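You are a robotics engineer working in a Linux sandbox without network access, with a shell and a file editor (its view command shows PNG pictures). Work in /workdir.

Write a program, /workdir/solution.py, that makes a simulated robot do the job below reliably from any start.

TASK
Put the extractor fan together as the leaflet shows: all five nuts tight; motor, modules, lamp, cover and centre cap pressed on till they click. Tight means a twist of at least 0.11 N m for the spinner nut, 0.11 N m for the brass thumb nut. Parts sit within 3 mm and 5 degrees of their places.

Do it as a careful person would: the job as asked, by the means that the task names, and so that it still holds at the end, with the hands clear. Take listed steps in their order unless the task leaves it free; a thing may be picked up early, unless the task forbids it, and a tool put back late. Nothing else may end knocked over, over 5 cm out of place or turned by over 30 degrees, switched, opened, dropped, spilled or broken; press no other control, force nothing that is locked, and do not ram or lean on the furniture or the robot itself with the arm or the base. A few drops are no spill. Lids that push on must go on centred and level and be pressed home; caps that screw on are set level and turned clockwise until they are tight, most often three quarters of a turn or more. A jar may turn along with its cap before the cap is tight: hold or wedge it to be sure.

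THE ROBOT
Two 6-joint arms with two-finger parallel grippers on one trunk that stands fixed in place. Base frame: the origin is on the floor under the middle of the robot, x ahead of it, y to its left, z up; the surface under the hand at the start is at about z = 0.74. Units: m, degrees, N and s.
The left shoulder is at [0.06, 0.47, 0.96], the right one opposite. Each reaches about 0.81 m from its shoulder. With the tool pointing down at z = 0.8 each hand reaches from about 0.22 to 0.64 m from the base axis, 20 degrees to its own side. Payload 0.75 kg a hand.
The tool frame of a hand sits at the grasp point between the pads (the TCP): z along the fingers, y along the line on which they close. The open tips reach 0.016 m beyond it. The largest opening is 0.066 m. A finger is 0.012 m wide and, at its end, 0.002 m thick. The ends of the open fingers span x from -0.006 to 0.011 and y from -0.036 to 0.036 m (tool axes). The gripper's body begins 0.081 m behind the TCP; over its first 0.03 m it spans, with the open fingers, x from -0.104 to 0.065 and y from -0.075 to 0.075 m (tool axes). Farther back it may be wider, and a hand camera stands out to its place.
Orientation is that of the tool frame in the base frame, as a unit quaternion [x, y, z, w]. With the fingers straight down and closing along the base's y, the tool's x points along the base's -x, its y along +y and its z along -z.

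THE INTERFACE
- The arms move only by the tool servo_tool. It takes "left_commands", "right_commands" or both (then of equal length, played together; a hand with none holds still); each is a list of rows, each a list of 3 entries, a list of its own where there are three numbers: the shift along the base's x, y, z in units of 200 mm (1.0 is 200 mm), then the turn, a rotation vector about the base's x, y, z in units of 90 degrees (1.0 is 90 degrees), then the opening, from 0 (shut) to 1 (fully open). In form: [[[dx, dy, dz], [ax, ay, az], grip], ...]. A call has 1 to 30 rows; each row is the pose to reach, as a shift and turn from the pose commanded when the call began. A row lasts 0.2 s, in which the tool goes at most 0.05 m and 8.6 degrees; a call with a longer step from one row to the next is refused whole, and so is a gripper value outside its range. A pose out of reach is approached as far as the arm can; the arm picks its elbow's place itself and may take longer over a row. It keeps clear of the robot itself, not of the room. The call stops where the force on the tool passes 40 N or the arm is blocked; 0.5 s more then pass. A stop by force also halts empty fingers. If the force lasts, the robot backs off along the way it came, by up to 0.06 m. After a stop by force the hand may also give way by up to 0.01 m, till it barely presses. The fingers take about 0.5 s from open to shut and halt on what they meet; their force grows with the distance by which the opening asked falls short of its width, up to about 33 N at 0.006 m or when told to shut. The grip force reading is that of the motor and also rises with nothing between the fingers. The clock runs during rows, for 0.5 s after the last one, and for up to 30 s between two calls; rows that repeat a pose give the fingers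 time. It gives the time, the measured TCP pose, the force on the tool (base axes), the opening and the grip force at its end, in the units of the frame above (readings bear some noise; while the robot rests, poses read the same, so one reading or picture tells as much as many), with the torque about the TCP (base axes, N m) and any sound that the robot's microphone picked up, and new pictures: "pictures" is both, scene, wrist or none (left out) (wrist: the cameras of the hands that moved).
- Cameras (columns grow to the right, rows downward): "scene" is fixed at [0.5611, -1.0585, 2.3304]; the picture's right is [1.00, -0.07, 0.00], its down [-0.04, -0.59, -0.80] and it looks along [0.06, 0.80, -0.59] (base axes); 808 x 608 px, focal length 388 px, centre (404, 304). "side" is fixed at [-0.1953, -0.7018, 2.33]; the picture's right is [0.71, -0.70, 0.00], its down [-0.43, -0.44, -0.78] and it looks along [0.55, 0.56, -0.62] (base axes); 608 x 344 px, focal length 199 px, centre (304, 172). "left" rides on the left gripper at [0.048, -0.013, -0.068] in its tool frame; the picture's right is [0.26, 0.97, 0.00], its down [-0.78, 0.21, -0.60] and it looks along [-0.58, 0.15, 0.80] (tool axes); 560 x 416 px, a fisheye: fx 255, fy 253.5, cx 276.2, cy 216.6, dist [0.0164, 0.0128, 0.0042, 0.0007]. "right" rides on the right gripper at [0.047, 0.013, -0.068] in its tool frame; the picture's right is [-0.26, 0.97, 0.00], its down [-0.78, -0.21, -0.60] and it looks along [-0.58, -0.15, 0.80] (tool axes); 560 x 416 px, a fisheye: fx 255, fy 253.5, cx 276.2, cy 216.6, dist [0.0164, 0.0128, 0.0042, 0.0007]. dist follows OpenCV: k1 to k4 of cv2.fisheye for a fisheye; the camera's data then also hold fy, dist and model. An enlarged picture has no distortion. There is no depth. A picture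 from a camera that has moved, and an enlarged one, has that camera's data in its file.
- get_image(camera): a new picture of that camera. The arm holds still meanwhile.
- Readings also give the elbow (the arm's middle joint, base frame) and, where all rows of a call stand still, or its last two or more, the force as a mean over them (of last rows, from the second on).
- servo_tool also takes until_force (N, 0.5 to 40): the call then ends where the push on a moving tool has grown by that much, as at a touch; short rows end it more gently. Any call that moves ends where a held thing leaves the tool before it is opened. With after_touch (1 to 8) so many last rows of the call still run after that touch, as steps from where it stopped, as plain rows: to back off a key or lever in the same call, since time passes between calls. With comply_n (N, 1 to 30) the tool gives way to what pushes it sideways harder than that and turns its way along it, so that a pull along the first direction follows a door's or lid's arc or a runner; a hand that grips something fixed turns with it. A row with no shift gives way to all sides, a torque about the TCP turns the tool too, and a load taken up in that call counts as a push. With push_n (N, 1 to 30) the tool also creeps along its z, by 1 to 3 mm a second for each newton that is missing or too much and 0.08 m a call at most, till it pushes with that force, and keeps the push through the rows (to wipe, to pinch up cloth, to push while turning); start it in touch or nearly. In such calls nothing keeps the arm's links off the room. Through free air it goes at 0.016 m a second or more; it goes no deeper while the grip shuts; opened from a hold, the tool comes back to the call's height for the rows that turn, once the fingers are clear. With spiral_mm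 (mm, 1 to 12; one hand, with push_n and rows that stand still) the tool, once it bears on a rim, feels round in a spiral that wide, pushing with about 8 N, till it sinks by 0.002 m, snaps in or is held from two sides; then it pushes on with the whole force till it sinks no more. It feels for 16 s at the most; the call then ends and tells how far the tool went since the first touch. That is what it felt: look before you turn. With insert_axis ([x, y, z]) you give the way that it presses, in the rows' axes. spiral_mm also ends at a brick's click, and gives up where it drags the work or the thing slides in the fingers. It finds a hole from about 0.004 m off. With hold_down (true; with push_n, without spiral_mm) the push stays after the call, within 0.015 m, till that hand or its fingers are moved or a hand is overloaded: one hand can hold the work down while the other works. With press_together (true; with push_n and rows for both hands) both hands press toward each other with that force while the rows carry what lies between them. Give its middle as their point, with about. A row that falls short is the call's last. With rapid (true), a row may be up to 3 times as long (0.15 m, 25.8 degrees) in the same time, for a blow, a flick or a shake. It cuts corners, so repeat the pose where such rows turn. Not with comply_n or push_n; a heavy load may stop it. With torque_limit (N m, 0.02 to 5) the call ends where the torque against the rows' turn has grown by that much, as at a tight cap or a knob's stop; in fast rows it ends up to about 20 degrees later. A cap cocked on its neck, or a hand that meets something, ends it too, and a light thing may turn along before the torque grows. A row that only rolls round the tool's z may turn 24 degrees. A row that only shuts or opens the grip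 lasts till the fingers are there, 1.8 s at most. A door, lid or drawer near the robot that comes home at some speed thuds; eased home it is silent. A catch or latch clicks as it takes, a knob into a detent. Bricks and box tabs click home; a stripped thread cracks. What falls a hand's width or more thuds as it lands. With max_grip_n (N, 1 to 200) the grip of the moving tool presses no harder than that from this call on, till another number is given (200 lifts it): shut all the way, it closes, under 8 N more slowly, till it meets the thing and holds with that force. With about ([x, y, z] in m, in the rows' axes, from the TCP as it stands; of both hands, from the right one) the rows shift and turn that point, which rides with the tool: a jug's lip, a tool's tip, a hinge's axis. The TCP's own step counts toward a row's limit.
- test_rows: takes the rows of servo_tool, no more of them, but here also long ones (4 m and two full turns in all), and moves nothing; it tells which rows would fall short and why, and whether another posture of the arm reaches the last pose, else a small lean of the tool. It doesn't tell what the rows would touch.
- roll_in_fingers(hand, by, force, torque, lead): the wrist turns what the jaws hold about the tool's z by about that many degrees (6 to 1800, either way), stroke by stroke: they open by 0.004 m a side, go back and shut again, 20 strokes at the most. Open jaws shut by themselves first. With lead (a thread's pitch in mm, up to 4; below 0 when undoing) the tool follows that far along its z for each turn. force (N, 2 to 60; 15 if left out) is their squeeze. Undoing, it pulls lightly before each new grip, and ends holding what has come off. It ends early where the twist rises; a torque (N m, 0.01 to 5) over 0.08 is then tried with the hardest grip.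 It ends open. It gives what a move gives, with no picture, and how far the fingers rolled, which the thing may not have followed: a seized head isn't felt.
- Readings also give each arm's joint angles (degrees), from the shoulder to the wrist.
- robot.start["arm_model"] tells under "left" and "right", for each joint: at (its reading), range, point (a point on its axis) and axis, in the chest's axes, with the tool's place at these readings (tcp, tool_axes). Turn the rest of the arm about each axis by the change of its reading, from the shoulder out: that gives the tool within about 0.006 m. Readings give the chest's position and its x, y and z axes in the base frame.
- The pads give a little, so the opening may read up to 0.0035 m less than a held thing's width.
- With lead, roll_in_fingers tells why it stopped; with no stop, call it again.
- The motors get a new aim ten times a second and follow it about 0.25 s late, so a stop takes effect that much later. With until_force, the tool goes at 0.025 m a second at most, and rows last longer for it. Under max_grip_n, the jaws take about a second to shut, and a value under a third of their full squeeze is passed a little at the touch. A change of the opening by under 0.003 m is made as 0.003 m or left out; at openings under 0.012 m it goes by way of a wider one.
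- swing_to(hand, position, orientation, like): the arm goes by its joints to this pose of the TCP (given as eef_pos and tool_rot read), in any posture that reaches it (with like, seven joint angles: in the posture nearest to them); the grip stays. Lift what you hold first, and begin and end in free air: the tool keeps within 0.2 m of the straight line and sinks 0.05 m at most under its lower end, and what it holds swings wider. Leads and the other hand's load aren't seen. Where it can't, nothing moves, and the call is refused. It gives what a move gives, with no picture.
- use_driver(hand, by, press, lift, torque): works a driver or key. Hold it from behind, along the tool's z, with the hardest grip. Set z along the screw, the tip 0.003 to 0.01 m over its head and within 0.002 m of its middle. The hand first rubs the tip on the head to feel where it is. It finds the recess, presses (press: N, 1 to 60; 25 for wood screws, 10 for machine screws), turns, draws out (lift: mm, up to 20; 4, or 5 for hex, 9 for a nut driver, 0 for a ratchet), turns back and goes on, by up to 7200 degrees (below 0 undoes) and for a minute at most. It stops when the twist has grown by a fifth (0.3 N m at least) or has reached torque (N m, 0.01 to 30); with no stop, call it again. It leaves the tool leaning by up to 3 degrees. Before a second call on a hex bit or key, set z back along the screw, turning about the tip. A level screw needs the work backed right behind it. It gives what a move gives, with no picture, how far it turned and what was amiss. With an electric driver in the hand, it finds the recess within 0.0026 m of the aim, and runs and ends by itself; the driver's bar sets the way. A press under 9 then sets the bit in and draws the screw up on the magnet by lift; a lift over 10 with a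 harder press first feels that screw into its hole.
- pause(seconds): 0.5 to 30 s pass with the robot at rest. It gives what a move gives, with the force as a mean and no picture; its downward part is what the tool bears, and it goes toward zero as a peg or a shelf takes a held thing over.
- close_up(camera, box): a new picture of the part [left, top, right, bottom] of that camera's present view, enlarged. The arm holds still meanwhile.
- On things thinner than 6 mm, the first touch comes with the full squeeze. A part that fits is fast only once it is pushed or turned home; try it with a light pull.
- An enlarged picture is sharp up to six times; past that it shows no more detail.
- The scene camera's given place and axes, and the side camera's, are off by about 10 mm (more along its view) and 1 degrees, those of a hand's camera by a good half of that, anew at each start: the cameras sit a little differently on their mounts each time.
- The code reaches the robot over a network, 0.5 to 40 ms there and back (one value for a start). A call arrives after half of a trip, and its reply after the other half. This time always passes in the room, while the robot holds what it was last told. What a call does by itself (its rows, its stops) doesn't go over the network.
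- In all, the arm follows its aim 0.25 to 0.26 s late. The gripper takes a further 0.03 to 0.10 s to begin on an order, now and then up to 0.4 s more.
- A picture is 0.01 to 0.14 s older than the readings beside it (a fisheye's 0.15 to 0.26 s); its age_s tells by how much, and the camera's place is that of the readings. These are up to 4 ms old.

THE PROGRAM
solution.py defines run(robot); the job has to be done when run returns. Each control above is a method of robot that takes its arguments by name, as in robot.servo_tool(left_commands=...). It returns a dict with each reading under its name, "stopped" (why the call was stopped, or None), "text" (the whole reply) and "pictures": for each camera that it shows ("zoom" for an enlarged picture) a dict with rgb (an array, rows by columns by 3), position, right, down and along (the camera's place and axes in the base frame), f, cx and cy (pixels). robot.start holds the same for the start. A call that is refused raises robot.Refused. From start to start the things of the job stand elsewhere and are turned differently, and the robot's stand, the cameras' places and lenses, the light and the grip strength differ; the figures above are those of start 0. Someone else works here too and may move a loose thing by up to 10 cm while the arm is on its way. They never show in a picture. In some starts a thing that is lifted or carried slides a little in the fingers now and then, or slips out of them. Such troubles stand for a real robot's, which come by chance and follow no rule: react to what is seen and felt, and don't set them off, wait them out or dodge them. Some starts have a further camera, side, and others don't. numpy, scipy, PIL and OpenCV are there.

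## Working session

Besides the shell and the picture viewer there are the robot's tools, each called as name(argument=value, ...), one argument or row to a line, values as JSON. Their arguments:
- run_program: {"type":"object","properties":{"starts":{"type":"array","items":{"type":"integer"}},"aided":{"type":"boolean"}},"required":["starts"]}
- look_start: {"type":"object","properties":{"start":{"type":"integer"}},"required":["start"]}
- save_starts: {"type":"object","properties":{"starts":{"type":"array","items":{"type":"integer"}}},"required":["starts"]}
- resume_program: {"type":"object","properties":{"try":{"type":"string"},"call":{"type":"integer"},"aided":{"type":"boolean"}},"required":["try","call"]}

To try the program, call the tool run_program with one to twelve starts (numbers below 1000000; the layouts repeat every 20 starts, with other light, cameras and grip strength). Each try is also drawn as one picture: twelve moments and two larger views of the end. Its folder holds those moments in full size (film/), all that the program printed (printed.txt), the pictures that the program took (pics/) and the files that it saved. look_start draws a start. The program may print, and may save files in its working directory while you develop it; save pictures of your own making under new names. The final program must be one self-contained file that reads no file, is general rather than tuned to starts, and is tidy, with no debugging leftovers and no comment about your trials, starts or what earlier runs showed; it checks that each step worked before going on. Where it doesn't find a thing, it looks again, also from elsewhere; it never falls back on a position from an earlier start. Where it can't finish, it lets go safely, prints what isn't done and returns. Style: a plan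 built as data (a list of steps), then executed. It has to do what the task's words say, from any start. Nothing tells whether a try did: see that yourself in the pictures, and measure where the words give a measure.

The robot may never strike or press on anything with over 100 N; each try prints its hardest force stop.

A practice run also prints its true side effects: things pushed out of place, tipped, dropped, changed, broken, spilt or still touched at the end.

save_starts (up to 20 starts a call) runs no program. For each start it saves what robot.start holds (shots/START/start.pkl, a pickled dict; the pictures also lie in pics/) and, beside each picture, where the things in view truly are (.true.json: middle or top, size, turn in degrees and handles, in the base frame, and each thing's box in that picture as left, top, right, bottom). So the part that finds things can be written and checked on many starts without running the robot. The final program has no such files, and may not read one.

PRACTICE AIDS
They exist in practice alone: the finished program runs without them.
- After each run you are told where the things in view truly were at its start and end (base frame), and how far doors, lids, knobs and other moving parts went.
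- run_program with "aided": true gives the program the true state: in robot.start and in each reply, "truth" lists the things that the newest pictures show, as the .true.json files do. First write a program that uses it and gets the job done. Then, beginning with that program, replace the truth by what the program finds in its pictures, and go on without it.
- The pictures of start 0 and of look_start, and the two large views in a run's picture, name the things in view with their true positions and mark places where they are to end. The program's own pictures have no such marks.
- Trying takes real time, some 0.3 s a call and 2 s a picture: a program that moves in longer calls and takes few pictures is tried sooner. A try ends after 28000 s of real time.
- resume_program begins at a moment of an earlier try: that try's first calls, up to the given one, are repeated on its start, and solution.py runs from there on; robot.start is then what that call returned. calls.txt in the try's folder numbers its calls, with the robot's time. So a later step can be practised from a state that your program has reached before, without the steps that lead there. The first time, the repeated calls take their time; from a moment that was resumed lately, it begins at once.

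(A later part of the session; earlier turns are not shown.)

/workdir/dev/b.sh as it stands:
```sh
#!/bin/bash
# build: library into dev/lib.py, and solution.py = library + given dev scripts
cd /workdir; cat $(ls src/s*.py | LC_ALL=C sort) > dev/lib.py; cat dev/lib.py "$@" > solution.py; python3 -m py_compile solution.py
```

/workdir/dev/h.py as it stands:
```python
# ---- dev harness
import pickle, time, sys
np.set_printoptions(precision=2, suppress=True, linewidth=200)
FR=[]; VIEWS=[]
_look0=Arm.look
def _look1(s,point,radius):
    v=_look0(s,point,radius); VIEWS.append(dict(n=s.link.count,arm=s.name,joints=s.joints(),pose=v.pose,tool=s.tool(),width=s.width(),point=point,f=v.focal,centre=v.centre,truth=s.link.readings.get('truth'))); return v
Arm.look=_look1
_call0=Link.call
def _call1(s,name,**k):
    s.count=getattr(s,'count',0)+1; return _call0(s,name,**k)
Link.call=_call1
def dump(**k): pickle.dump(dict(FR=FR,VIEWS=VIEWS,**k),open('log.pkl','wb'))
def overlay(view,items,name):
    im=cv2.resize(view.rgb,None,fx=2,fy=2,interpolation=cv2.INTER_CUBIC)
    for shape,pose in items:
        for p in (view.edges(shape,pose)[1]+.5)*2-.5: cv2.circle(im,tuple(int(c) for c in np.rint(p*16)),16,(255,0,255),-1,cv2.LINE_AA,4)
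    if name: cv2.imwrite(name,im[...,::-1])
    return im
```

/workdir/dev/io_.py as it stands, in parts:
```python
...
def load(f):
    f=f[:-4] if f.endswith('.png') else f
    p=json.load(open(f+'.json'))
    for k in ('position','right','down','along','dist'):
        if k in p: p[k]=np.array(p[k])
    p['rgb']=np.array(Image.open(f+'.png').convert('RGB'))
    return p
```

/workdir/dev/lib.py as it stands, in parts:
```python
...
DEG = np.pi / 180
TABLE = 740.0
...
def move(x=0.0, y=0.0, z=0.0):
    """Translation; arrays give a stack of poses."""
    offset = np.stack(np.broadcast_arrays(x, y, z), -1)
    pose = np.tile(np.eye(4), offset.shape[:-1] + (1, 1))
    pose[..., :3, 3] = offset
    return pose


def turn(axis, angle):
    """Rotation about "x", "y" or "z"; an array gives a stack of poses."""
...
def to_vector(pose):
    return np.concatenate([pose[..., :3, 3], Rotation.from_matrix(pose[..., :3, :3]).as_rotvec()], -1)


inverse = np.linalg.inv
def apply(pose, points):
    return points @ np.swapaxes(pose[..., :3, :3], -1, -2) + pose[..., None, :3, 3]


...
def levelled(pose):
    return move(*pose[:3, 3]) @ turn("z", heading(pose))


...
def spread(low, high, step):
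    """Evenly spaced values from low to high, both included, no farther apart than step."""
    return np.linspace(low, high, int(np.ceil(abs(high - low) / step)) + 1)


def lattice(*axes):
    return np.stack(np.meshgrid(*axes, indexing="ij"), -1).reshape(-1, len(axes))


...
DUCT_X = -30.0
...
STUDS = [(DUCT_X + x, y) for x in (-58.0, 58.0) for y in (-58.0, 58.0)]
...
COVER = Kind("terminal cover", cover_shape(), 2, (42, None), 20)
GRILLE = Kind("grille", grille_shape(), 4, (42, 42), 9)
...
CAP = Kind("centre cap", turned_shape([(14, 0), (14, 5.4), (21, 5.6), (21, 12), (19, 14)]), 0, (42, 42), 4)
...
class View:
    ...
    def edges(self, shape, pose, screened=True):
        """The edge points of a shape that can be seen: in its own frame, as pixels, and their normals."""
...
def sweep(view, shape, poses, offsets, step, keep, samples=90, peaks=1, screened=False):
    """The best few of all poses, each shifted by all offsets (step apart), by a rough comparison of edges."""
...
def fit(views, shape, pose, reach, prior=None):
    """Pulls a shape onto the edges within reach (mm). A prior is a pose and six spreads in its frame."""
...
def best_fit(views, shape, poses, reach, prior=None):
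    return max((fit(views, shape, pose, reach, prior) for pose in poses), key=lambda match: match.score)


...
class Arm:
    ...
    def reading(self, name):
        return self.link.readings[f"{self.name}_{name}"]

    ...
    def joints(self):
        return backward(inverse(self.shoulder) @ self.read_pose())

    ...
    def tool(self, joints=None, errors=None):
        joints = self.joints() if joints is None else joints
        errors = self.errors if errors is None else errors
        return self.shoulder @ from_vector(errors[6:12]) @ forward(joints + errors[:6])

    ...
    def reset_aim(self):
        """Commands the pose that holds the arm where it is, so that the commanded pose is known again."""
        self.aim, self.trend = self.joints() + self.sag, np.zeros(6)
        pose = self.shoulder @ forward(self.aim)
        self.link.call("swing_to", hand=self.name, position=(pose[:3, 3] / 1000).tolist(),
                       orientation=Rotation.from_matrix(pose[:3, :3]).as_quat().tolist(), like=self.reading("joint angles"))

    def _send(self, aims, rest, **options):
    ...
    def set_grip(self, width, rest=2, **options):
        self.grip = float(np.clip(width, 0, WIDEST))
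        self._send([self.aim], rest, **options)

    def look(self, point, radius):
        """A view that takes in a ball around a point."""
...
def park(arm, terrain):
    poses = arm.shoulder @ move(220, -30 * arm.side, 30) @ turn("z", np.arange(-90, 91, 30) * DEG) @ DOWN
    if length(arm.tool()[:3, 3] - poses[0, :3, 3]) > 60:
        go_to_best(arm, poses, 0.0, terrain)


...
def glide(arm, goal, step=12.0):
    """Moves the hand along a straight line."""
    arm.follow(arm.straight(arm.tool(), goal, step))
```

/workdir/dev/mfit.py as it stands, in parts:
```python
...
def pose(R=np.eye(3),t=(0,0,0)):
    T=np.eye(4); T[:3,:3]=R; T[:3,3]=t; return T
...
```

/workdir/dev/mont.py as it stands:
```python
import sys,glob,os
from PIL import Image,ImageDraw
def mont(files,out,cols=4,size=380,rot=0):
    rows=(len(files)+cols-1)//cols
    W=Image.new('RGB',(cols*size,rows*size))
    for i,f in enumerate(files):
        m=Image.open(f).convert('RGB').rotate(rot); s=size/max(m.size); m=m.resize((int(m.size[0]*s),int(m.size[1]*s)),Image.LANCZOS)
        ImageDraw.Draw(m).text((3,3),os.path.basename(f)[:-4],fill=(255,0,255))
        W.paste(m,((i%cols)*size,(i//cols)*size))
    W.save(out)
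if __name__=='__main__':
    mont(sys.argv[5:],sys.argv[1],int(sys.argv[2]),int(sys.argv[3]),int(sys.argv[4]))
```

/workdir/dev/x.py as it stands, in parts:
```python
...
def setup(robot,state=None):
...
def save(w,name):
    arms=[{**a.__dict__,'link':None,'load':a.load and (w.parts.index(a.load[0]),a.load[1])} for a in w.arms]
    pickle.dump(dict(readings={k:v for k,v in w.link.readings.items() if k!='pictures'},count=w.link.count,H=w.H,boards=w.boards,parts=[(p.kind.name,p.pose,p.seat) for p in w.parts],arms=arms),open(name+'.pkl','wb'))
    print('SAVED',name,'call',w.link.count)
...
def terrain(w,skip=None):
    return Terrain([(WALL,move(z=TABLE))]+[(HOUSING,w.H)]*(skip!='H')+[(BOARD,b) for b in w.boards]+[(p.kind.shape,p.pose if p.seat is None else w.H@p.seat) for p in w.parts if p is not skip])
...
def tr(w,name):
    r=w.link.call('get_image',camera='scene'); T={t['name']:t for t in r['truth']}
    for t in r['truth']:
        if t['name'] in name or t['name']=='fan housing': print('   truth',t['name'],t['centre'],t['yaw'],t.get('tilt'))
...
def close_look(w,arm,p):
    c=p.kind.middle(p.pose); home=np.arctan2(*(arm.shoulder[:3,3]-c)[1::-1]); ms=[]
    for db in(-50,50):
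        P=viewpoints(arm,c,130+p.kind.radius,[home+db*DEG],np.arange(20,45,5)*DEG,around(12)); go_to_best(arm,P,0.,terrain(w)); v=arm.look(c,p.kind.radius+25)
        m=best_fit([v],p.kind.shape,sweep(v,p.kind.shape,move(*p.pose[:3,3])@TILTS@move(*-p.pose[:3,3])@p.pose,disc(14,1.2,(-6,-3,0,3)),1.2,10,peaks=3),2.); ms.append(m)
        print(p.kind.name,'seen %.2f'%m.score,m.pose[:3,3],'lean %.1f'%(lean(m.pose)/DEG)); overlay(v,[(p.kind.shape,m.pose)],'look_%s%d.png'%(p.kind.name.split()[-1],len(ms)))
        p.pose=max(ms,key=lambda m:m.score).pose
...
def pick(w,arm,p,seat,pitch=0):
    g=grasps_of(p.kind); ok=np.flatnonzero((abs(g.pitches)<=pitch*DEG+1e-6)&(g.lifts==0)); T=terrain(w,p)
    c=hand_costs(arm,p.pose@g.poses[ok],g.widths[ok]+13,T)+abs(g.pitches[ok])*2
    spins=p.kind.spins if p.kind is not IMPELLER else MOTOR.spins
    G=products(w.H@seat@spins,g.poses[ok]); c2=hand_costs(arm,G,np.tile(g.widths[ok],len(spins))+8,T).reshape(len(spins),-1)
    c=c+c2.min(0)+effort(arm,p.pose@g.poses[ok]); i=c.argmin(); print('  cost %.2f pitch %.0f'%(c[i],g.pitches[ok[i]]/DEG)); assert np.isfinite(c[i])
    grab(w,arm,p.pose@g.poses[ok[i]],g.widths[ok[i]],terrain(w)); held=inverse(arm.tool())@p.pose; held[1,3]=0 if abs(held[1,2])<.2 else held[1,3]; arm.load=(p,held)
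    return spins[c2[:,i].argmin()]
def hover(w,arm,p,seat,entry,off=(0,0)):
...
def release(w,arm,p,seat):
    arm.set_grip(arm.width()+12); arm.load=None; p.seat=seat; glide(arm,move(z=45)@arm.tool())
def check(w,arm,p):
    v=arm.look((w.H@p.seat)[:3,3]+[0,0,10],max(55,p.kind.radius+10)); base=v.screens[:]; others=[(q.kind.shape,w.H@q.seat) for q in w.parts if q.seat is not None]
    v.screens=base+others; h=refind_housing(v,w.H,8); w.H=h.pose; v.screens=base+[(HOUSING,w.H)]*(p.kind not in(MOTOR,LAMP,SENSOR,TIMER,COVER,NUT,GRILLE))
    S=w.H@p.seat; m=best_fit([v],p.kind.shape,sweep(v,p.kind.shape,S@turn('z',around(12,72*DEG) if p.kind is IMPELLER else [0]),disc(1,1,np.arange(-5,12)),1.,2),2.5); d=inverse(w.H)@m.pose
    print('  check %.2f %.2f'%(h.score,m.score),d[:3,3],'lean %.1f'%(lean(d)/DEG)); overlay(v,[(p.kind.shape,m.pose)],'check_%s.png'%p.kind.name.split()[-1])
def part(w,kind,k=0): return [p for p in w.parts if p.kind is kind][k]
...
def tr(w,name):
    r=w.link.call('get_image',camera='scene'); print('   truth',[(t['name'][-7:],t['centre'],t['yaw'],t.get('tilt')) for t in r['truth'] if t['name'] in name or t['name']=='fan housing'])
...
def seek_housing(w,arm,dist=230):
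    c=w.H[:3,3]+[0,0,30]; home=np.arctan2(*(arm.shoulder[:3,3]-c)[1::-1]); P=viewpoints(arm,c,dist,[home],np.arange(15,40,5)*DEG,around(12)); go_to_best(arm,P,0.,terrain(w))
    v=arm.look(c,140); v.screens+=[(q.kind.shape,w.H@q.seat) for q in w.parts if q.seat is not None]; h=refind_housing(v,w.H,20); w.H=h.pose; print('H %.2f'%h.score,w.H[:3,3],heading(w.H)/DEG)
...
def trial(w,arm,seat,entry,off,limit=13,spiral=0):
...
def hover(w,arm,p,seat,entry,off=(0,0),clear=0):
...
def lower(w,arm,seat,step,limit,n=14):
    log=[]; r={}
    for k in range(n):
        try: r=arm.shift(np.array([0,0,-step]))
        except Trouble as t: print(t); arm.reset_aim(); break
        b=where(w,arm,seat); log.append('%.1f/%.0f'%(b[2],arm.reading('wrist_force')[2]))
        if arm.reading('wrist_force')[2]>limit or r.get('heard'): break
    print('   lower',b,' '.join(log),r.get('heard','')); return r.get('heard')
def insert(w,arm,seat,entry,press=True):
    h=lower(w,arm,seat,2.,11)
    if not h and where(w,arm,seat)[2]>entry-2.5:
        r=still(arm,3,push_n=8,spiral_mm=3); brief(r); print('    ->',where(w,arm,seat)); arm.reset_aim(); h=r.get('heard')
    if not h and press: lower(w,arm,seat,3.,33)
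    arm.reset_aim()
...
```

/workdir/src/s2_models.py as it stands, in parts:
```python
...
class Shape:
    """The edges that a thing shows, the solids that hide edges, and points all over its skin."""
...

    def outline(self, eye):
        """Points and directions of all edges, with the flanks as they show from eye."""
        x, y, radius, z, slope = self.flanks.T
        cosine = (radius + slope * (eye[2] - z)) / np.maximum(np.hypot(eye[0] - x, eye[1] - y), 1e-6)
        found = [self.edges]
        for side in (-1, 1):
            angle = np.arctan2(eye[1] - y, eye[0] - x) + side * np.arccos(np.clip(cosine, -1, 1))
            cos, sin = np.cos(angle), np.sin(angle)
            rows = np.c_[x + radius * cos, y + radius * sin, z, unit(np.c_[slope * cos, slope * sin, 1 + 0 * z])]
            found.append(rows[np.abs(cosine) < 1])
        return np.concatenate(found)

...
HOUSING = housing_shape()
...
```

resume_program(
  try="039_start0",
  call=399,
  aided=true,
)

```text
start 0: the program crashed; ended at 663 s after 50 calls; force stops 0; side effects: xf nut0 is still touched; picture: runs/040_start0/film.png
truly, at the start (base frame, m): fan housing middle [0.442, -0.027, 0.779], turned -2.0 degrees; impeller middle [0.349, 0.444, 0.761], turned 164.0 degrees; fan grille middle [0.486, 0.338, 0.761], turned 177.0 degrees; fan motor middle [0.321, 0.216, 0.78], turned -125.0 degrees; spinner nut middle [0.534, 0.189, 0.758], turned 126.0 degrees; timer module middle [0.4, -0.192, 0.764], turned 178.0 degrees; humidity sensor middle [0.322, -0.421, 0.764], turned -19.0 degrees; pilot lamp middle [0.528, -0.367, 0.761], turned 161.0 degrees; terminal cover middle [0.381, -0.351, 0.767], turned -99.0 degrees; brass thumb nut middle [0.354, 0.291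, 0.755], turned 48.0 degrees; brass thumb nut middle [0.468, 0.169, 0.75], turned 173.0 degrees; brass thumb nut middle [0.531, -0.23, 0.755], turned 30.0 degrees; brass thumb nut middle [0.577, -0.34, 0.755], turned -90.0 degrees; brass centre cap middle [0.303, -0.175, 0.752], turned 33.0 degrees; fan fittings board middle [0.433, -0.327, 0.744], turned -93.0 degrees; fan parts board middle [0.435, 0.319, 0.744], turned -93.0 degrees
truly, at the end (base frame, m): fan housing middle [0.376, -0.02, 0.779], turned -60.0 degrees; impeller middle [0.362, 0.007, 0.789], turned 53.0 degrees; fan grille middle [0.36, 0.006, 0.816], turned 120.0 degrees; fan motor middle [0.361, 0.006, 0.778], turned 44.0 degrees; spinner nut middle [0.361, 0.006, 0.81], turned -150.0 degrees; pilot lamp middle [0.363, -0.115, 0.762], turned -1.0 degrees; terminal cover middle [0.431, -0.076, 0.768], turned -61.0 degrees; brass thumb nut middle [0.383, 0.085, 0.815], turned 68.0 degrees; brass thumb nut middle [0.468, 0.169, 0.75], turned 173.0 degrees; brass thumb nut middle [0.577, -0.34, 0.755], turned -90.0 degrees; brass centre cap middle [0.303, -0.175, 0.752], turned 33.0 degrees; fan parts board middle [0.435, 0.319, 0.744], turned -93.0 degrees; fan fittings board middle [0.433, -0.327, 0.744], turned -93.0 degrees; fan leaflet middle [0.732, 0.058, 0.873], turned -95.0 degrees
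0.04 0.01 0.05 0.11 0.23 0.20 0.21 0.23 0.28 0.27
0 -179.0 0.815 -62.0 -51.19604831188371
0.26 0.24 0.22 0.23 0.29 0.29 0.27 0.32 0.32 0.30
1 133.0 0.815 -63.0 -1.301157205683081
0.32 0.29 0.27 0.35 0.27 0.40 0.44 0.43 0.45 0.49
2 84.0 0.815 -63.0 47.85076734602196
0.45 0.49 0.50 0.50 0.39 0.33 0.15 0.20 0.23 0.30
3 65.0 0.815 -63.0 98.3455029345632
Traceback (most recent call last):
  File "solution.py", line 1221, in run
    L._send([L.aim+np.r_[0,0,0,0,0,5*DEG]],1); log.append('%.2f%s'%(L.reading('moment')[2],L.link.readings.pop('heard','')))
    ~~~~~~~^^^^^^^^^^^^^^^^^^^^^^^^^^^^^^^^^^
  File "solution.py", line 708, in _send
    raise Trouble(f"the {self.name} hand stopped: {reply['stopped'] or 'out of reach'}")
<run_path>.Trouble: the left hand stopped: stopped in row 2 (left hand): the held thing left the tool; the commanded pose is now the measured one
```

```bash
cd /workdir; cat > dev/e20.py <<'EOF'
def run(robot):
    w=setup(robot,'039_start0/nut_snug'); L,R=w.arms; L.link.readings.pop('heard',None); p=L.load[0]
    try: L._send([L.aim+np.r_[0,0,0,0,0,5*k*DEG] for k in range(1,30)],0,torque_limit=.22)
    except Trouble as t: print(t,L.reading('moment'),L.joints()[5]/DEG)
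    L.reset_aim(); release(w,L,p,move(*STUDS[1],69)); check(w,L,p); park(L,terrain(w)); seek_housing(w,R); save(w,'nut_done')
    p=part(w,CAP); seat=move(DUCT_X,0,82.6); close_look(w,R,p); seat=seat@pick(w,R,p,seat,20); goal=hover(w,R,p,seat,5.4); save(w,'cap_hover')
    insert(w,R,seat,5.4); release(w,R,p,seat); check(w,R,p); tr(w,['brass centre cap']); save(w,'cap')
EOF
dev/b.sh dev/h.py dev/x.py dev/e20.py
```

```text
(no output)
```

resume_program(
  try="039_start0",
  call=399,
  aided=true,
)

```text
start 0: the program ran to its end; ended at 680 s after 48 calls; force stops 1, the hardest at 40 N; side effects: none; picture: runs/041_start0/film.png
truly, at the start (base frame, m): fan housing middle [0.442, -0.027, 0.779], turned -2.0 degrees; impeller middle [0.349, 0.444, 0.761], turned 164.0 degrees; fan grille middle [0.486, 0.338, 0.761], turned 177.0 degrees; fan motor middle [0.321, 0.216, 0.78], turned -125.0 degrees; spinner nut middle [0.534, 0.189, 0.758], turned 126.0 degrees; timer module middle [0.4, -0.192, 0.764], turned 178.0 degrees; humidity sensor middle [0.322, -0.421, 0.764], turned -19.0 degrees; pilot lamp middle [0.528, -0.367, 0.761], turned 161.0 degrees; terminal cover middle [0.381, -0.351, 0.767], turned -99.0 degrees; brass thumb nut middle [0.354, 0.291, 0.755], turned 48.0 degrees; brass thumb nut middle [0.468, 0.169, 0.75], turned 173.0 degrees; brass thumb nut middle [0.531, -0.23, 0.755], turned 30.0 degrees; brass thumb nut middle [0.577, -0.34, 0.755], turned -90.0 degrees; brass centre cap middle [0.303, -0.175, 0.752], turned 33.0 degrees; fan fittings board middle [0.433, -0.327, 0.744], turned -93.0 degrees; fan parts board middle [0.435, 0.319, 0.744], turned -93.0 degrees
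truly, at the end (base frame, m): fan housing middle [0.381, -0.021, 0.779], turned -63.0 degrees; impeller middle [0.368, 0.007, 0.789], turned 50.0 degrees; fan grille middle [0.367, 0.007, 0.816], turned 118.0 degrees; fan motor middle [0.367, 0.006, 0.778], turned 42.0 degrees; spinner nut middle [0.367, 0.006, 0.81], turned -153.0 degrees; pilot lamp middle [0.364, -0.115, 0.762], turned -3.0 degrees; terminal cover middle [0.433, -0.079, 0.768], turned -63.0 degrees; brass thumb nut middle [0.391, 0.084, 0.815], turned -168.0 degrees; brass thumb nut middle [0.468, 0.169, 0.75], turned 173.0 degrees; brass thumb nut middle [0.531, -0.23, 0.755], turned 30.0 degrees; brass thumb nut middle [0.577, -0.34, 0.755], turned -90.0 degrees; brass centre cap middle [0.367, 0.006, 0.831], turned -44.0 degrees; fan parts board middle [0.435, 0.319, 0.744], turned -93.0 degrees; fan leaflet middle [0.732, 0.058, 0.873], turned -95.0 degrees; fan fittings board middle [0.433, -0.327, 0.744], turned -93.0 degrees
the left hand stopped: stopped in row 9 (left hand): the torque grew by the amount asked; the commanded pose is now the measured one [-0.17, -0.06, -0.22] -63.56974205006932
  check 0.66 0.68 [-87.33  62.57  69.67] lean 4.1
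H 0.53 [370.97 -24.97 736.22] -62.55635963361446
SAVED nut_done call 407
centre cap seen 0.69 [ 291.45 -181.1   746.07] lean 23.1
centre cap seen 0.68 [ 291.65 -181.38  746.15] lean 22.9
  cost 1.15 pitch -20
   grip miss [-0.48 -0.42 -0.47] F [-0.7, 0.2, 4.1] w 40.2
  hover part 0.71 [-0.35 -0.17 -0.  ] [-0.28 -0.3  -0.  ] housing 0.56 [ 0.17 -0.45  8.17] [-1.35  0.12 -0.03]
   aligned [-0.35 -0.45  6.54] lean 0.4 F [-1.1, -3.3, 2.2] w 40.2
SAVED cap_hover call 425
   lower [-0.34  0.89 -1.16] 6.3/4 5.9/5 3.0/3 2.1/4 -0.1/5 -0.9/7 -1.1/10 -1.2/12 
the right hand stopped: stopped in row 2 (right hand): the force on the tool passed its limit at 40 N (the readings are from after the stop); the commanded pose is now the measured one
   lower [-0.6   2.56 -1.28] -1.3/14 -1.4/16 -1.4/20 -1.6/22 -1.6/23 -1.3/29 -1.3/30 
  check 0.59 0.68 [-29.67  -0.06  84.67] lean 0.6
   truth [('housing', [0.381, -0.021, 0.779], -63.0, 0), ('tre cap', [0.367, 0.006, 0.831], -44.0, 0)]
SAVED cap call 447
```

```bash
cd /workdir; rm -f pics/a.png; python3 dev/mont.py pics/a.png 3 500 0 runs/041_start0/look_cap1.png runs/041_start0/look_cap2.png runs/041_start0/hover_cap.png runs/041_start0/check_cap.png runs/041_start0/check_nut.png runs/038_start0/hover_nut.png
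```

```text
(no output)
```

View /workdir/pics/a.png

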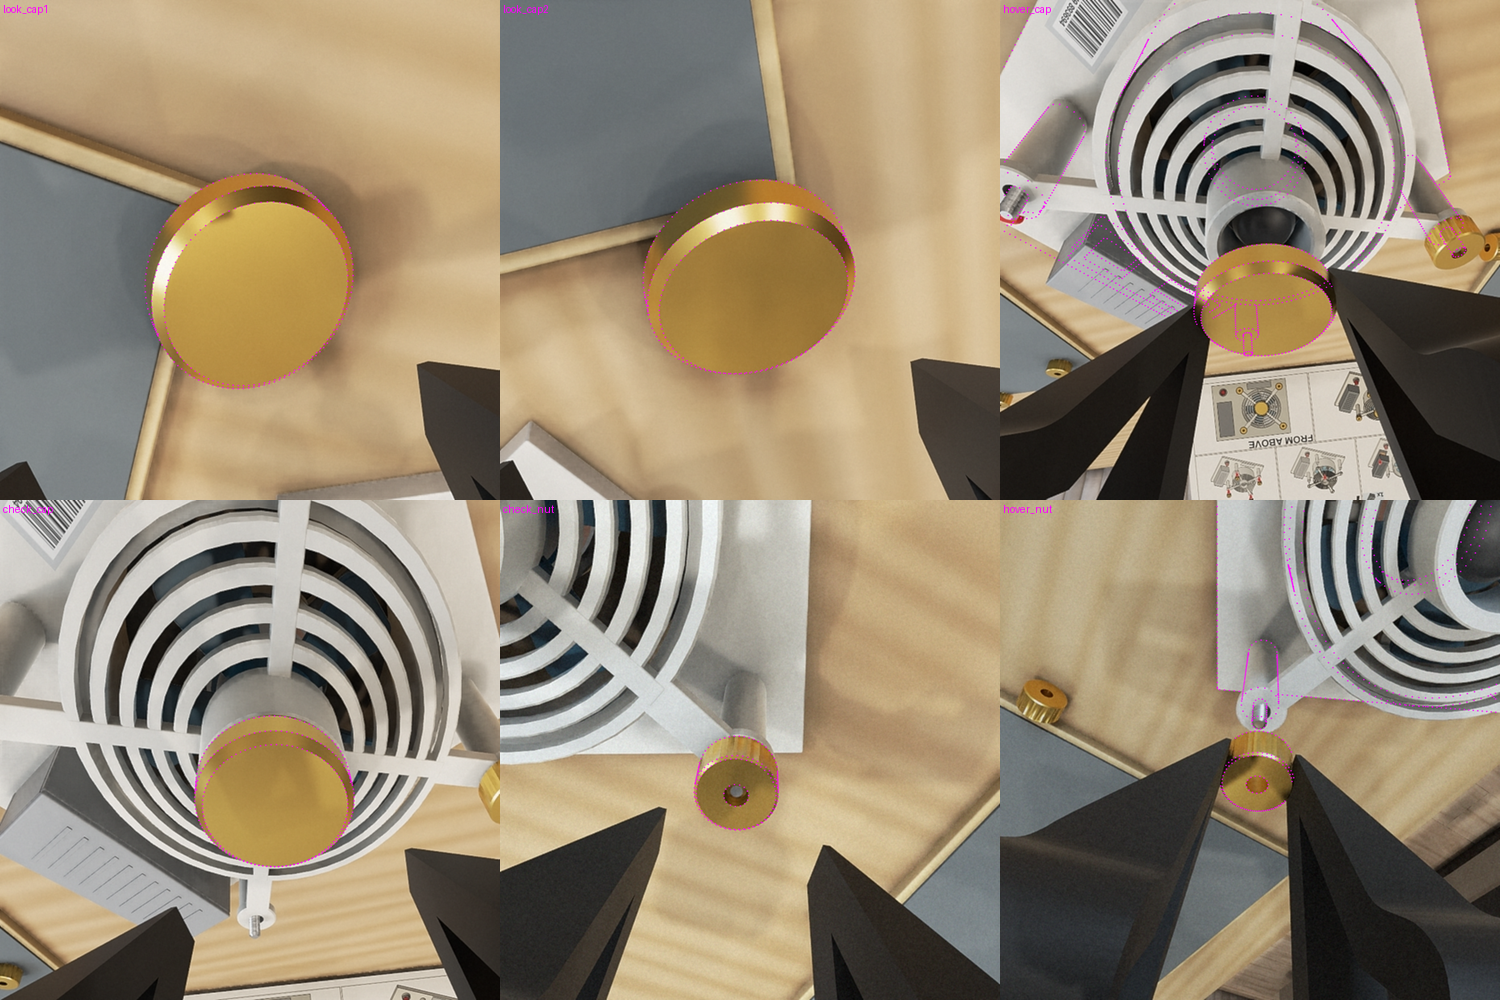

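```bash
cd /workdir; python3 - <<'EOF'
s=open('src/s2_models.py').read()
s=s.replace('''    def outline(self, eye):''','''    def add(self, other, pose, edged):
        """Takes in another shape that stands upright at a pose; unless edged, it only hides things."""
        def shifted(rows, heights):
            rows = rows.copy()
            rows[:, :2] = rows[:, :2] @ pose[:2, :2].T + pose[:2, 3]
            rows[:, heights] += pose[2, 3]
            return rows

        self.planes = np.r_[self.planes, other.planes @ inverse(pose)]
        self.tubes = np.r_[self.tubes, shifted(other.tubes, [4, 5])]
        self.skin = np.r_[self.skin, apply(pose, other.skin)]
        if edged:
            self.edges = np.r_[self.edges, np.c_[apply(pose, other.edges[:, :3]), other.edges[:, 3:] @ pose[:3, :3].T]]
            self.flanks = np.r_[self.flanks, shifted(other.flanks, [3])]

    def outline(self, eye):''')
open('src/s2_models.py','w').write(s)
EOF
cat >> dev/x.py <<'EOF'
def assembly(w):
    S=Shape(2.5); S.add(HOUSING,np.eye(4),True)
    for q in w.parts:
        if q.seat is not None: S.add(q.kind.shape,q.seat,q.kind in(GRILLE,COVER))
    return S
def inhand(w,arm,seat,name):
    p,held=arm.load; t=arm.tool(); v=arm.look((t@held)[:3,3],max(70,p.kind.radius+15))
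    m=best_fit([v],p.kind.shape,sweep(v,p.kind.shape,[t@held],lattice(*[spread(-4,4,.8)]*3),.8,8,peaks=8,screened=True)+[t@held],1.5,(t@held,[2,2,2,.05,.05,.05]))
    v.screens+=[(p.kind.shape,m.pose)]; A=assembly(w); H0=levelled(w.H); H0[2,3]=TABLE
    for tag,S,prior in(('free',A,None),('prior',A,(H0,[9,9,.07,.0007,.0007,1])),('hard',A,(H0,[9,9,.01,.0001,.0001,1]))):
        h=fit([v],S,H0,4.,prior); d=inverse(h.pose@move(*seat[:3,3]))@m.pose; e=to_vector(inverse(H0)@h.pose)
        print('   %s %.2f %.2f'%(tag,m.score,h.score),d[:3,3],'H',e[2].round(1),e[3:]/DEG,end='')
        if tag=='prior': keep=h
    print(); w.H=keep.pose; arm.load=(p,inverse(t)@m.pose); v.screens=v.screens[:1]; overlay(v,[(p.kind.shape,m.pose),(A,h.pose)],name+'.png')
EOF
cat > dev/e21.py <<'EOF'
def run(robot):
    w=setup(robot,'041_start0/cap'); L,R=w.arms; R.link.readings.pop('heard',None); p=part(w,CAP)
    R.set_grip(18); t=R.tool(); goal=move(*((w.H@move(DUCT_X,0,84+14))[:3,3]-(t@move(2,0,16))[:3,3]))@t; glide(R,move(z=8)@goal,6); R.load=(p,move(2,0,16)); seat=move(DUCT_X,0,98)
    lower(w,R,seat,2.,11); lower(w,R,seat,3.,33); R.reset_aim(); R.load=None; glide(R,move(z=50)@R.tool()); R.set_grip(66); tr(w,['brass centre cap']); check(w,R,p)
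EOF
cat > dev/e22.py <<'EOF'
def run(robot):
    w=setup(robot,'038_start0/nut_hover'); L,R=w.arms; p,held=L.load; seat=move(*STUDS[1],69); part(w,GRILLE).seat=move(DUCT_X-.2,-.4,64.5)@turn('z',np.pi)
    for k,off in enumerate(((0,0),(1.5,0),(0,1.5),(-1.5,0),(0,-1.5),(2,2),(-2.5,-1))):
        glide(L,move(z=22)@L.tool()); inhand(w,L,seat,'t%d'%k); trial(w,L,seat,10,off,limit=11,spiral=0); inhand(w,L,seat,'u%d'%k)
EOF
dev/b.sh dev/h.py dev/x.py dev/e21.py
```

```text
(no output)
```

resume_program(
  try="041_start0",
  call=447,
  aided=true,
)

```text
start 0: the program ran to its end; ended at 698 s after 19 calls; force stops 1, the hardest at 40 N; side effects: none; picture: runs/042_start0/film.png
truly, at the start (base frame, m): fan housing middle [0.442, -0.027, 0.779], turned -2.0 degrees; impeller middle [0.349, 0.444, 0.761], turned 164.0 degrees; fan grille middle [0.486, 0.338, 0.761], turned 177.0 degrees; fan motor middle [0.321, 0.216, 0.78], turned -125.0 degrees; spinner nut middle [0.534, 0.189, 0.758], turned 126.0 degrees; timer module middle [0.4, -0.192, 0.764], turned 178.0 degrees; humidity sensor middle [0.322, -0.421, 0.764], turned -19.0 degrees; pilot lamp middle [0.528, -0.367, 0.761], turned 161.0 degrees; terminal cover middle [0.381, -0.351, 0.767], turned -99.0 degrees; brass thumb nut middle [0.354, 0.291, 0.755], turned 48.0 degrees; brass thumb nut middle [0.468, 0.169, 0.75], turned 173.0 degrees; brass thumb nut middle [0.531, -0.23, 0.755], turned 30.0 degrees; brass thumb nut middle [0.577, -0.34, 0.755], turned -90.0 degrees; brass centre cap middle [0.303, -0.175, 0.752], turned 33.0 degrees; fan fittings board middle [0.433, -0.327, 0.744], turned -93.0 degrees; fan parts board middle [0.435, 0.319, 0.744], turned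 -93.0 degrees
truly, at the end (base frame, m): fan housing middle [0.381, -0.021, 0.779], turned -63.0 degrees; impeller middle [0.368, 0.007, 0.789], turned 50.0 degrees; fan grille middle [0.367, 0.007, 0.816], turned 118.0 degrees; fan motor middle [0.367, 0.006, 0.778], turned 42.0 degrees; spinner nut middle [0.367, 0.006, 0.81], turned -153.0 degrees; pilot lamp middle [0.364, -0.115, 0.762], turned -3.0 degrees; terminal cover middle [0.433, -0.079, 0.768], turned -63.0 degrees; brass thumb nut middle [0.391, 0.084, 0.815], turned -168.0 degrees; brass thumb nut middle [0.468, 0.169, 0.75], turned 173.0 degrees; brass thumb nut middle [0.531, -0.23, 0.755], turned 30.0 degrees; brass thumb nut middle [0.577, -0.34, 0.755], turned -90.0 degrees; brass centre cap middle [0.367, 0.007, 0.83], turned -44.0 degrees; fan parts board middle [0.435, 0.319, 0.744], turned -93.0 degrees; fan leaflet middle [0.732, 0.058, 0.873], turned -95.0 degrees; fan fittings board middle [0.433, -0.327, 0.744], turned -93.0 degrees
   lower [-0.15  2.18  2.49] 11.1/5 9.6/5 8.4/5 5.7/5 4.0/4 2.6/6 2.6/8 2.5/8 2.7/10 2.5/12 
   lower [-0.94  3.71  1.6 ] 1.8/13 1.6/16 snap
   truth [('housing', [0.381, -0.021, 0.779], -63.0, 0), ('tre cap', [0.367, 0.007, 0.83], -44.0, 0)]
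  check 0.60 0.66 [-30.06   0.59  83.83] lean 0.2
```

```bash
cd /workdir; dev/b.sh dev/h.py dev/x.py dev/e22.py
```

```text
(no output)
```

resume_program(
  try="038_start0",
  call=358,
)

```text
start 0: the program ran to its end; ended at 661 s after 137 calls; force stops 0; side effects: xf nut0 is still touched; picture: runs/043_start0/film.png
truly, at the start (base frame, m): fan housing middle [0.442, -0.027, 0.779], turned -2.0 degrees; impeller middle [0.349, 0.444, 0.761], turned 164.0 degrees; fan grille middle [0.486, 0.338, 0.761], turned 177.0 degrees; fan motor middle [0.321, 0.216, 0.78], turned -125.0 degrees; spinner nut middle [0.534, 0.189, 0.758], turned 126.0 degrees; timer module middle [0.4, -0.192, 0.764], turned 178.0 degrees; humidity sensor middle [0.322, -0.421, 0.764], turned -19.0 degrees; pilot lamp middle [0.528, -0.367, 0.761], turned 161.0 degrees; terminal cover middle [0.381, -0.351, 0.767], turned -99.0 degrees; brass thumb nut middle [0.354, 0.291, 0.755], turned 48.0 degrees; brass thumb nut middle [0.468, 0.169, 0.75], turned 173.0 degrees; brass thumb nut middle [0.531, -0.23, 0.755], turned 30.0 degrees; brass thumb nut middle [0.577, -0.34, 0.755], turned -90.0 degrees; brass centre cap middle [0.303, -0.175, 0.752], turned 33.0 degrees; fan fittings board middle [0.433, -0.327, 0.744], turned -93.0 degrees; fan parts board middle [0.435, 0.319, 0.744], turned -93.0 degrees
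truly, at the end (base frame, m): fan housing middle [0.379, -0.006, 0.779], turned -60.0 degrees; impeller middle [0.365, 0.021, 0.789], turned 53.0 degrees; fan grille middle [0.364, 0.019, 0.816], turned 120.0 degrees; fan motor middle [0.364, 0.02, 0.778], turned 44.0 degrees; spinner nut middle [0.364, 0.02, 0.81], turned -151.0 degrees; pilot lamp middle [0.366, -0.101, 0.762], turned -1.0 degrees; terminal cover middle [0.433, -0.063, 0.768], turned -61.0 degrees; brass thumb nut middle [0.381, 0.088, 0.825], turned -179.0 degrees; brass thumb nut middle [0.468, 0.169, 0.75], turned 173.0 degrees; brass thumb nut middle [0.577, -0.34, 0.755], turned -90.0 degrees; brass centre cap middle [0.303, -0.175, 0.752], turned 33.0 degrees; fan parts board middle [0.435, 0.319, 0.744], turned -93.0 degrees; fan fittings board middle [0.433, -0.327, 0.744], turned -93.0 degrees; fan leaflet middle [0.732, 0.058, 0.873], turned -95.0 degrees
   0.    0.16]
   free 0.69 0.63 [ 3.57 -0.28 27.03] H 0.4 [-0.25  0.3  -0.23]   prior 0.69 0.59 [ 3.86 -0.03 27.52] H 0.1 [-0.02  0.05 -0.2 ]   hard 0.69 0.58 [ 3.9   0.   27.63] H 0.0 [-0.   0.  -0.2]
TRIAL (0, 1.5) True [-0.08  1.   12.73] -> [-0.51  0.65  4.35] 10.8/4 8.6/5 8.1/6 8.0/5 4.4/8 4.3/10 4.3/12 
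   free 0.70 0.61 [-1.08 -0.24  4.48] H -0.4 [-0.1   0.46 -0.07]   prior 0.70 0.59 [-0.93 -0.11  4.67] H 0.0 [-0.02  0.02  0.06]   hard 0.70 0.59 [-0.9  -0.08  4.68] H 0.0 [-0.    0.    0.08]
   free 0.71 0.30 [-3.51 -0.46 11.26] H 3.9 [ 0.79 -1.59  0.48]   prior 0.71 0.23 [-4.56 -1.78 13.34] H 0.0 [ 0.01  0.   -0.18]   hard 0.71 0.23 [-4.57 -1.81 13.35] H 0.0 [ 0.    0.   -0.16]
TRIAL (-1.5, 0) True [-1.84 -0.19 10.14] -> [1.84 0.51 0.76] 10.0/4 9.2/4 8.8/4 6.7/4 5.6/5 4.1/4 2.3/5 1.4/5 1.0/7 0.9/10 0.9/11 0.8/11 
   free 0.71 0.27 [2.65 1.44 0.61] H -3.3 [0.98 1.82 0.41]   prior 0.71 0.24 [2.8  1.43 0.98] H -0.0 [ 0.  -0.   0.9]   hard 0.71 0.24 [2.74 1.41 0.98] H -0.0 [ 0.   -0.    0.82]
   free 0.69 0.27 [ 2.32  1.02 20.62] H -3.7 [0.18 1.25 0.79]   prior 0.69 0.25 [ 1.9   0.38 18.97] H -0.0 [ 0.   -0.    0.52]   hard 0.69 0.26 [ 1.89  0.38 18.97] H -0.0 [ 0.   -0.    0.52]
TRIAL (0, -1.5) True [-0.4  -1.87 10.22] -> [ 1.5  -1.72 -0.11] 10.0/5 8.7/4 7.1/4 5.9/5 4.1/4 2.5/4 0.9/5 0.0/8 0.0/11 -0.1/12 
   free 0.68 0.25 [ 2.15 -1.24  1.82] H -0.3 [-0.81 -0.39  0.4 ]   prior 0.68 0.25 [ 2.95 -0.64  0.15] H 0.0 [0.   0.   1.55]   hard 0.68 0.25 [ 2.99 -0.61  0.15] H 0.0 [0.   0.   1.59]
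   free 0.69 0.25 [ 2.59 -0.99 18.73] H -0.8 [-0.85  0.1   0.55]   prior 0.69 0.24 [ 2.27 -0.86 17.23] H 0.0 [0.   0.   0.48]   hard 0.69 0.24 [ 2.26 -0.86 17.24] H 0.0 [0.   0.   0.47]
TRIAL (2, 2) True [ 1.68  2.55 10.01] -> [ 4.56  3.09 -0.22] 9.3/4 9.1/4 8.5/5 7.7/4 4.9/3 3.5/3 2.6/5 1.0/6 -0.1/8 -0.2/9 -0.2/11 
   free 0.70 0.27 [5.08 3.3  1.89] H 1.0 [-2.56  0.2   0.41]   prior 0.70 0.27 [4.48 2.92 0.38] H 0.0 [ 0.    0.   -0.34]   hard 0.70 0.27 [4.49 2.91 0.39] H 0.0 [ 0.    0.   -0.33]
   free 0.70 0.25 [ 3.5   2.13 20.26] H -0.4 [-0.91 -0.5   0.52]   prior 0.70 0.24 [ 2.72  2.02 18.14] H 0.0 [ 0. -0. -0.]   hard 0.70 0.24 [ 2.73  2.01 18.14] H 0.0 [ 0.   -0.    0.01]
TRIAL (-2.5, -1) True [-2.96 -1.41 12.08] -> [-0.77 -1.34  8.96] 10.6/4 9.5/6 9.5/8 9.5/9 9.4/9 9.4/10 9.0/11 
   free 0.67 0.26 [-0.54 -0.88  9.53] H 1.6 [-0.01 -1.21  0.54]   prior 0.67 0.27 [-0.75 -0.94  9.19] H 0.0 [0.   0.01 0.63]   hard 0.67 0.26 [-0.76 -0.93  9.21] H 0.0 [0.   0.   0.59]
```

```bash
cd /workdir; head -c 2400 runs/043_start0/printed.txt
```

```text
   free 0.69 0.62 [-0.85  0.21 27.39] H 0.9 [ 0.02 -0.19  0.13]   prior 0.69 0.60 [-0.92  0.24 27.87] H 0.1 [0.02 0.02 0.01]   hard 0.69 0.60 [-0.91  0.24 27.98] H 0.0 [ 0.    0.   -0.02]
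TRIAL (0, 0) True [ 0.62 -0.24 11.18] -> [1.21 0.64 4.37] 10.8/6 9.0/5 7.5/5 6.3/5 4.6/9 4.5/9 4.5/11 4.4/14 
   free 0.71 0.61 [0.04 0.1  4.43] H 0.6 [ 0.02 -0.21 -0.39]   prior 0.71 0.60 [0.02 0.08 4.6 ] H 0.0 [ 0.01  0.01 -0.46]   hard 0.71 0.60 [0.01 0.08 4.67] H 0.0 [ 0.    0.   -0.48]
   free 0.70 0.39 [ 3.54  0.97 25.11] H -0.4 [ 1.03 -2.02  1.86]   prior 0.70 0.60 [ 1.92 -0.33 22.59] H 0.1 [0.   0.04 0.91]   hard 0.70 0.60 [ 1.95 -0.32 22.71] H 0.0 [0.  0.  0.9]
TRIAL (1.5, 0) True [ 1.42 -0.29 11.27] -> [ 4.94 -0.09  9.38] 10.4/4 10.1/3 9.7/8 9.6/10 9.5/10 9.3/10 9.4/12 
   free 0.69 0.61 [ 4.42 -0.    9.39] H -0.0 [-0.15  0.42  0.13]   prior 0.69 0.58 [4.55 0.11 9.74] H 0.0 [-0.02  0.03  0.17]   hard 0.69 0.57 [4.57 0.12 9.81] H 0.0 [-0.    0.    0.16]
   free 0.69 0.63 [ 3.57 -0.28 27.03] H 0.4 [-0.25  0.3  -0.23]   prior 0.69 0.59 [ 3.86 -0.03 27.52] H 0.1 [-0.02  0.05 -0.2 ]   hard 0.69 0.58 [ 3.9   0.   27.63] H 0.0 [-0.   0.  -0.2]
TRIAL (0, 1.5) True [-0.08  1.   12.73] -> [-0.51  0.65  4.35] 10.8/4 8.6/5 8.1/6 8.0/5 4.4/8 4.3/10 4.3/12 
   free 0.70 0.61 [-1.08 -0.24  4.48] H -0.4 [-0.1   0.46 -0.07]   prior 0.70 0.59 [-0.93 -0.11  4.67] H 0.0 [-0.02  0.02  0.06]   hard 0.70 0.59 [-0.9  -0.08  4.68] H 0.0 [-0.    0.    0.08]
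   free 0.71 0.30 [-3.51 -0.46 11.26] H 3.9 [ 0.79 -1.59  0.48]   prior 0.71 0.23 [-4.56 -1.78 13.34] H 0.0 [ 0.01  0.   -0.18]   hard 0.71 0.23 [-4.57 -1.81 13.35] H 0.0 [ 0.    0.   -0.16]
TRIAL (-1.5, 0) True [-1.84 -0.19 10.14] -> [1.84 0.51 0.76] 10.0/4 9.2/4 8.8/4 6.7/4 5.6/5 4.1/4 2.3/5 1.4/5 1.0/7 0.9/10 0.9/11 0.8/11 
   free 0.71 0.27 [2.65 1.44 0.61] H -3.3 [0.98 1.82 0.41]   prior 0.71 0.24 [2.8  1.43 0.98] H -0.0 [ 0.  -0.   0.9]   hard 0.71 0.24 [2.74 1.41 0.98] H -0.0 [ 0.   -0.    0.82]
   free 0.69 0.27 [ 2.32  1.02 20.62] H -3.7 [0.18 1.25 0.79]   prior 0.69 0.25 [ 1.9   0.38 18.97] H -0.0 [ 0.   -0.    0.52]   hard 0.69 0.26 [ 1.89  0.38 18.97] H -0.0 [ 0.   -0.    0.52]
TRIAL (0, -1.5) True [-0.4  -1.87 10.22] -> [ 1.5  -1.72 -0.11] 10.0/5 8.7/4 7.1/4 5.9/5 4.1/4 2.5/4 0.9/5 0.0/8 0.0/11 -0.1/12 
   free 0.68 0.25 [ 2.15 -1.24  1.82] H -0.3 [-0.81 -0.39  0.4 ]   prior 0.68 0.25 [ 2.95 -0.64  0.15] H 0.0 [0.   0.   1.
```

```bash
cd /workdir; rm -f pics/a.png; python3 - <<'EOF'
from PIL import Image,ImageDraw
W=Image.new('RGB',(5*320,4*238))
for s in range(20):
    m=Image.open(f'shots/{s}/pics/000_left.png').convert('RGB').resize((320,238),Image.LANCZOS); ImageDraw.Draw(m).text((3,3),str(s),fill=(255,0,255)); W.paste(m,(s%5*320,s//5*238))
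W.save('pics/a.png')
EOF
python3 - <<'EOF'
import json,numpy as np
for s in range(20):
    T={}
    for f in('scene','side','left','right'):
        try: J=json.load(open(f'/workdir/shots/{s}/pics/000_{f}.true.json'))
        except: continue
        for t in J if isinstance(J,list) else J['things']: T[(t['name'],tuple(t['centre']))]=t
    g=lambda n:[t for t in T.values() if t['name']==n]
    f=lambda n:' '.join('%d,%d'%(1000*t['centre'][0],1000*t['centre'][1])+('/%d'%t['yaw'] if 'board' in n or 'hous' in n or 'leaf' in n else '') for t in g(n))
    print(s,'H',f('fan housing'),'L',f('fan parts board'),'R',f('fan fittings board'),'lf',f('fan leaflet'),'| m',f('fan motor'),'i',f('impeller'),'g',f('fan grille'),'s',f('spinner nut'),'c',f('terminal cover'),'n',f('brass thumb nut'))
EOF
```

```text
0 H 442,-27/-2 L 435,319/-93 R 433,-327/-93 lf  | m 321,216 i 349,444 g 486,338 s 534,189 c 381,-351 n 354,291 468,169 531,-230 577,-340
1 H 419,-113/32 L 398,258/-90 R 422,-414/-86 lf  | m 291,211 i 465,184 g 547,340 s 390,379 c 543,-404 n 557,126 311,147 465,-520 293,-474
2 H 386,138/-7 L 413,414/-89 R 410,-233/-94 lf  | m 302,283 i 347,528 g 507,549 s 455,283 c 307,-277 n 310,388 515,272 307,-335 529,-338
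3 H 438,1/-74 L 447,324/-89 R 438,-315/-86 lf  | m 338,213 i 442,325 g 578,401 s 402,452 c 525,-460 n 322,450 525,213 554,-379 581,-218
4 H 441,122/-15 L 413,464/-90 R 419,-159/-87 lf  | m 466,332 i 363,561 g 575,505 s 276,319 c 509,-307 n 352,442 389,361 329,-172 590,-179
5 H 432,-11/-93 L 416,317/-97 R 417,-329/-92 lf  | m 306,229 i 338,331 g 556,401 s 422,291 c 427,-447 n 324,448 416,184 429,-207 531,-291
6 H 441,-7/-56 L 424,304/-97 R 418,-327/-90 lf  | m 305,214 i 351,366 g 497,341 s 480,448 c 513,-357 n 410,242 374,250 366,-386 389,-277
7 H 412,-15/144 L 429,337/-100 R 429,-314/-98 lf  | m 310,234 i 353,450 g 547,350 s 460,238 c 381,-385 n 320,330 425,355 446,-376 456,-464
8 H 464,65/26 L 421,409/-88 R 411,-216/-89 lf  | m 327,362 i 324,452 g 483,551 s 585,311 c 396,-368 n 441,361 545,305 517,-278 553,-122
9 H 505,37/-95 L  R 458,-274/-95 lf  | m 429,208 i 427,428 g 618,362 s 542,205 c 586,-286 n 492,233 426,335 361,-216 361,-410
10 H 408,-56/174 L 423,256/-94 R 407,-369/-90 lf  | m 371,147 i 383,359 g 547,291 s 302,98 c 561,-373 n 332,223 422,237 468,-406 431,-391
11 H 491,-25/91 L 402,313/-90 R 431,-320/-100 lf  | m 317,161 i 342,305 g 535,415 s 469,180 c 312,-449 n 380,220 380,463 444,-234 341,-272
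12 H 437,-12/-113 L 426,297/-96 R 428,-318/-93 lf  | m 360,230 i 359,343 g 573,365 s 311,179 c 329,-303 n 528,158 391,435 568,-211 383,-208
13 H 442,-18/-104 L 438,279/-89 R 419,-333/-87 lf  | m 322,176 i 337,275 g 548,353 s 408,359 c 564,-343 n 546,237 467,176 315,-430 386,-289
14 H 476,-44/87 L 424,273/-79 R 428,-323/-90 lf  | m 441,246 i 317,353 g 576,358 s 589,194 c 587,-364 n 410,183 339,224 325,-432 507,-274
15 H 425,-103/97 L 433,191/-85 R 421,-418/-93 lf  | m 338,134 i 348,237 g 496,309 s 486,62 c 375,-537 n 313,325 560,195 530,-289 590,-292
16 H 399,12/-5 L 383,397/-88 R 389,-282/-89 lf 689,111/-91 | m 467,314 i 325,331 g 530,501 s 533,272 c 321,-412 n 442,207 411,434 415,-346
17 H 413,119/-101 L 362,423/-93 R 373,-222/-88 lf  | m 274,333 i 326,523 g 499,464 s 343,320 c 408,-355 n 387,356 482,341 473,-278 416,-76
18 H 427,21/159 L 424,360/-90 R 425,-290/-91 lf  | m 561,210 i 419,207 g 506,419 s 299,491 c 504,-294 n 329,259 365,431 593,-188 401,-281
19 H 418,13/-166 L 424,330/-97 R 427,-357/-96 lf  | m 553,157 i 345,450 g 532,427 s 327,270 c 539,-440 n 302,359 534,246 300,-343 566,-248
```

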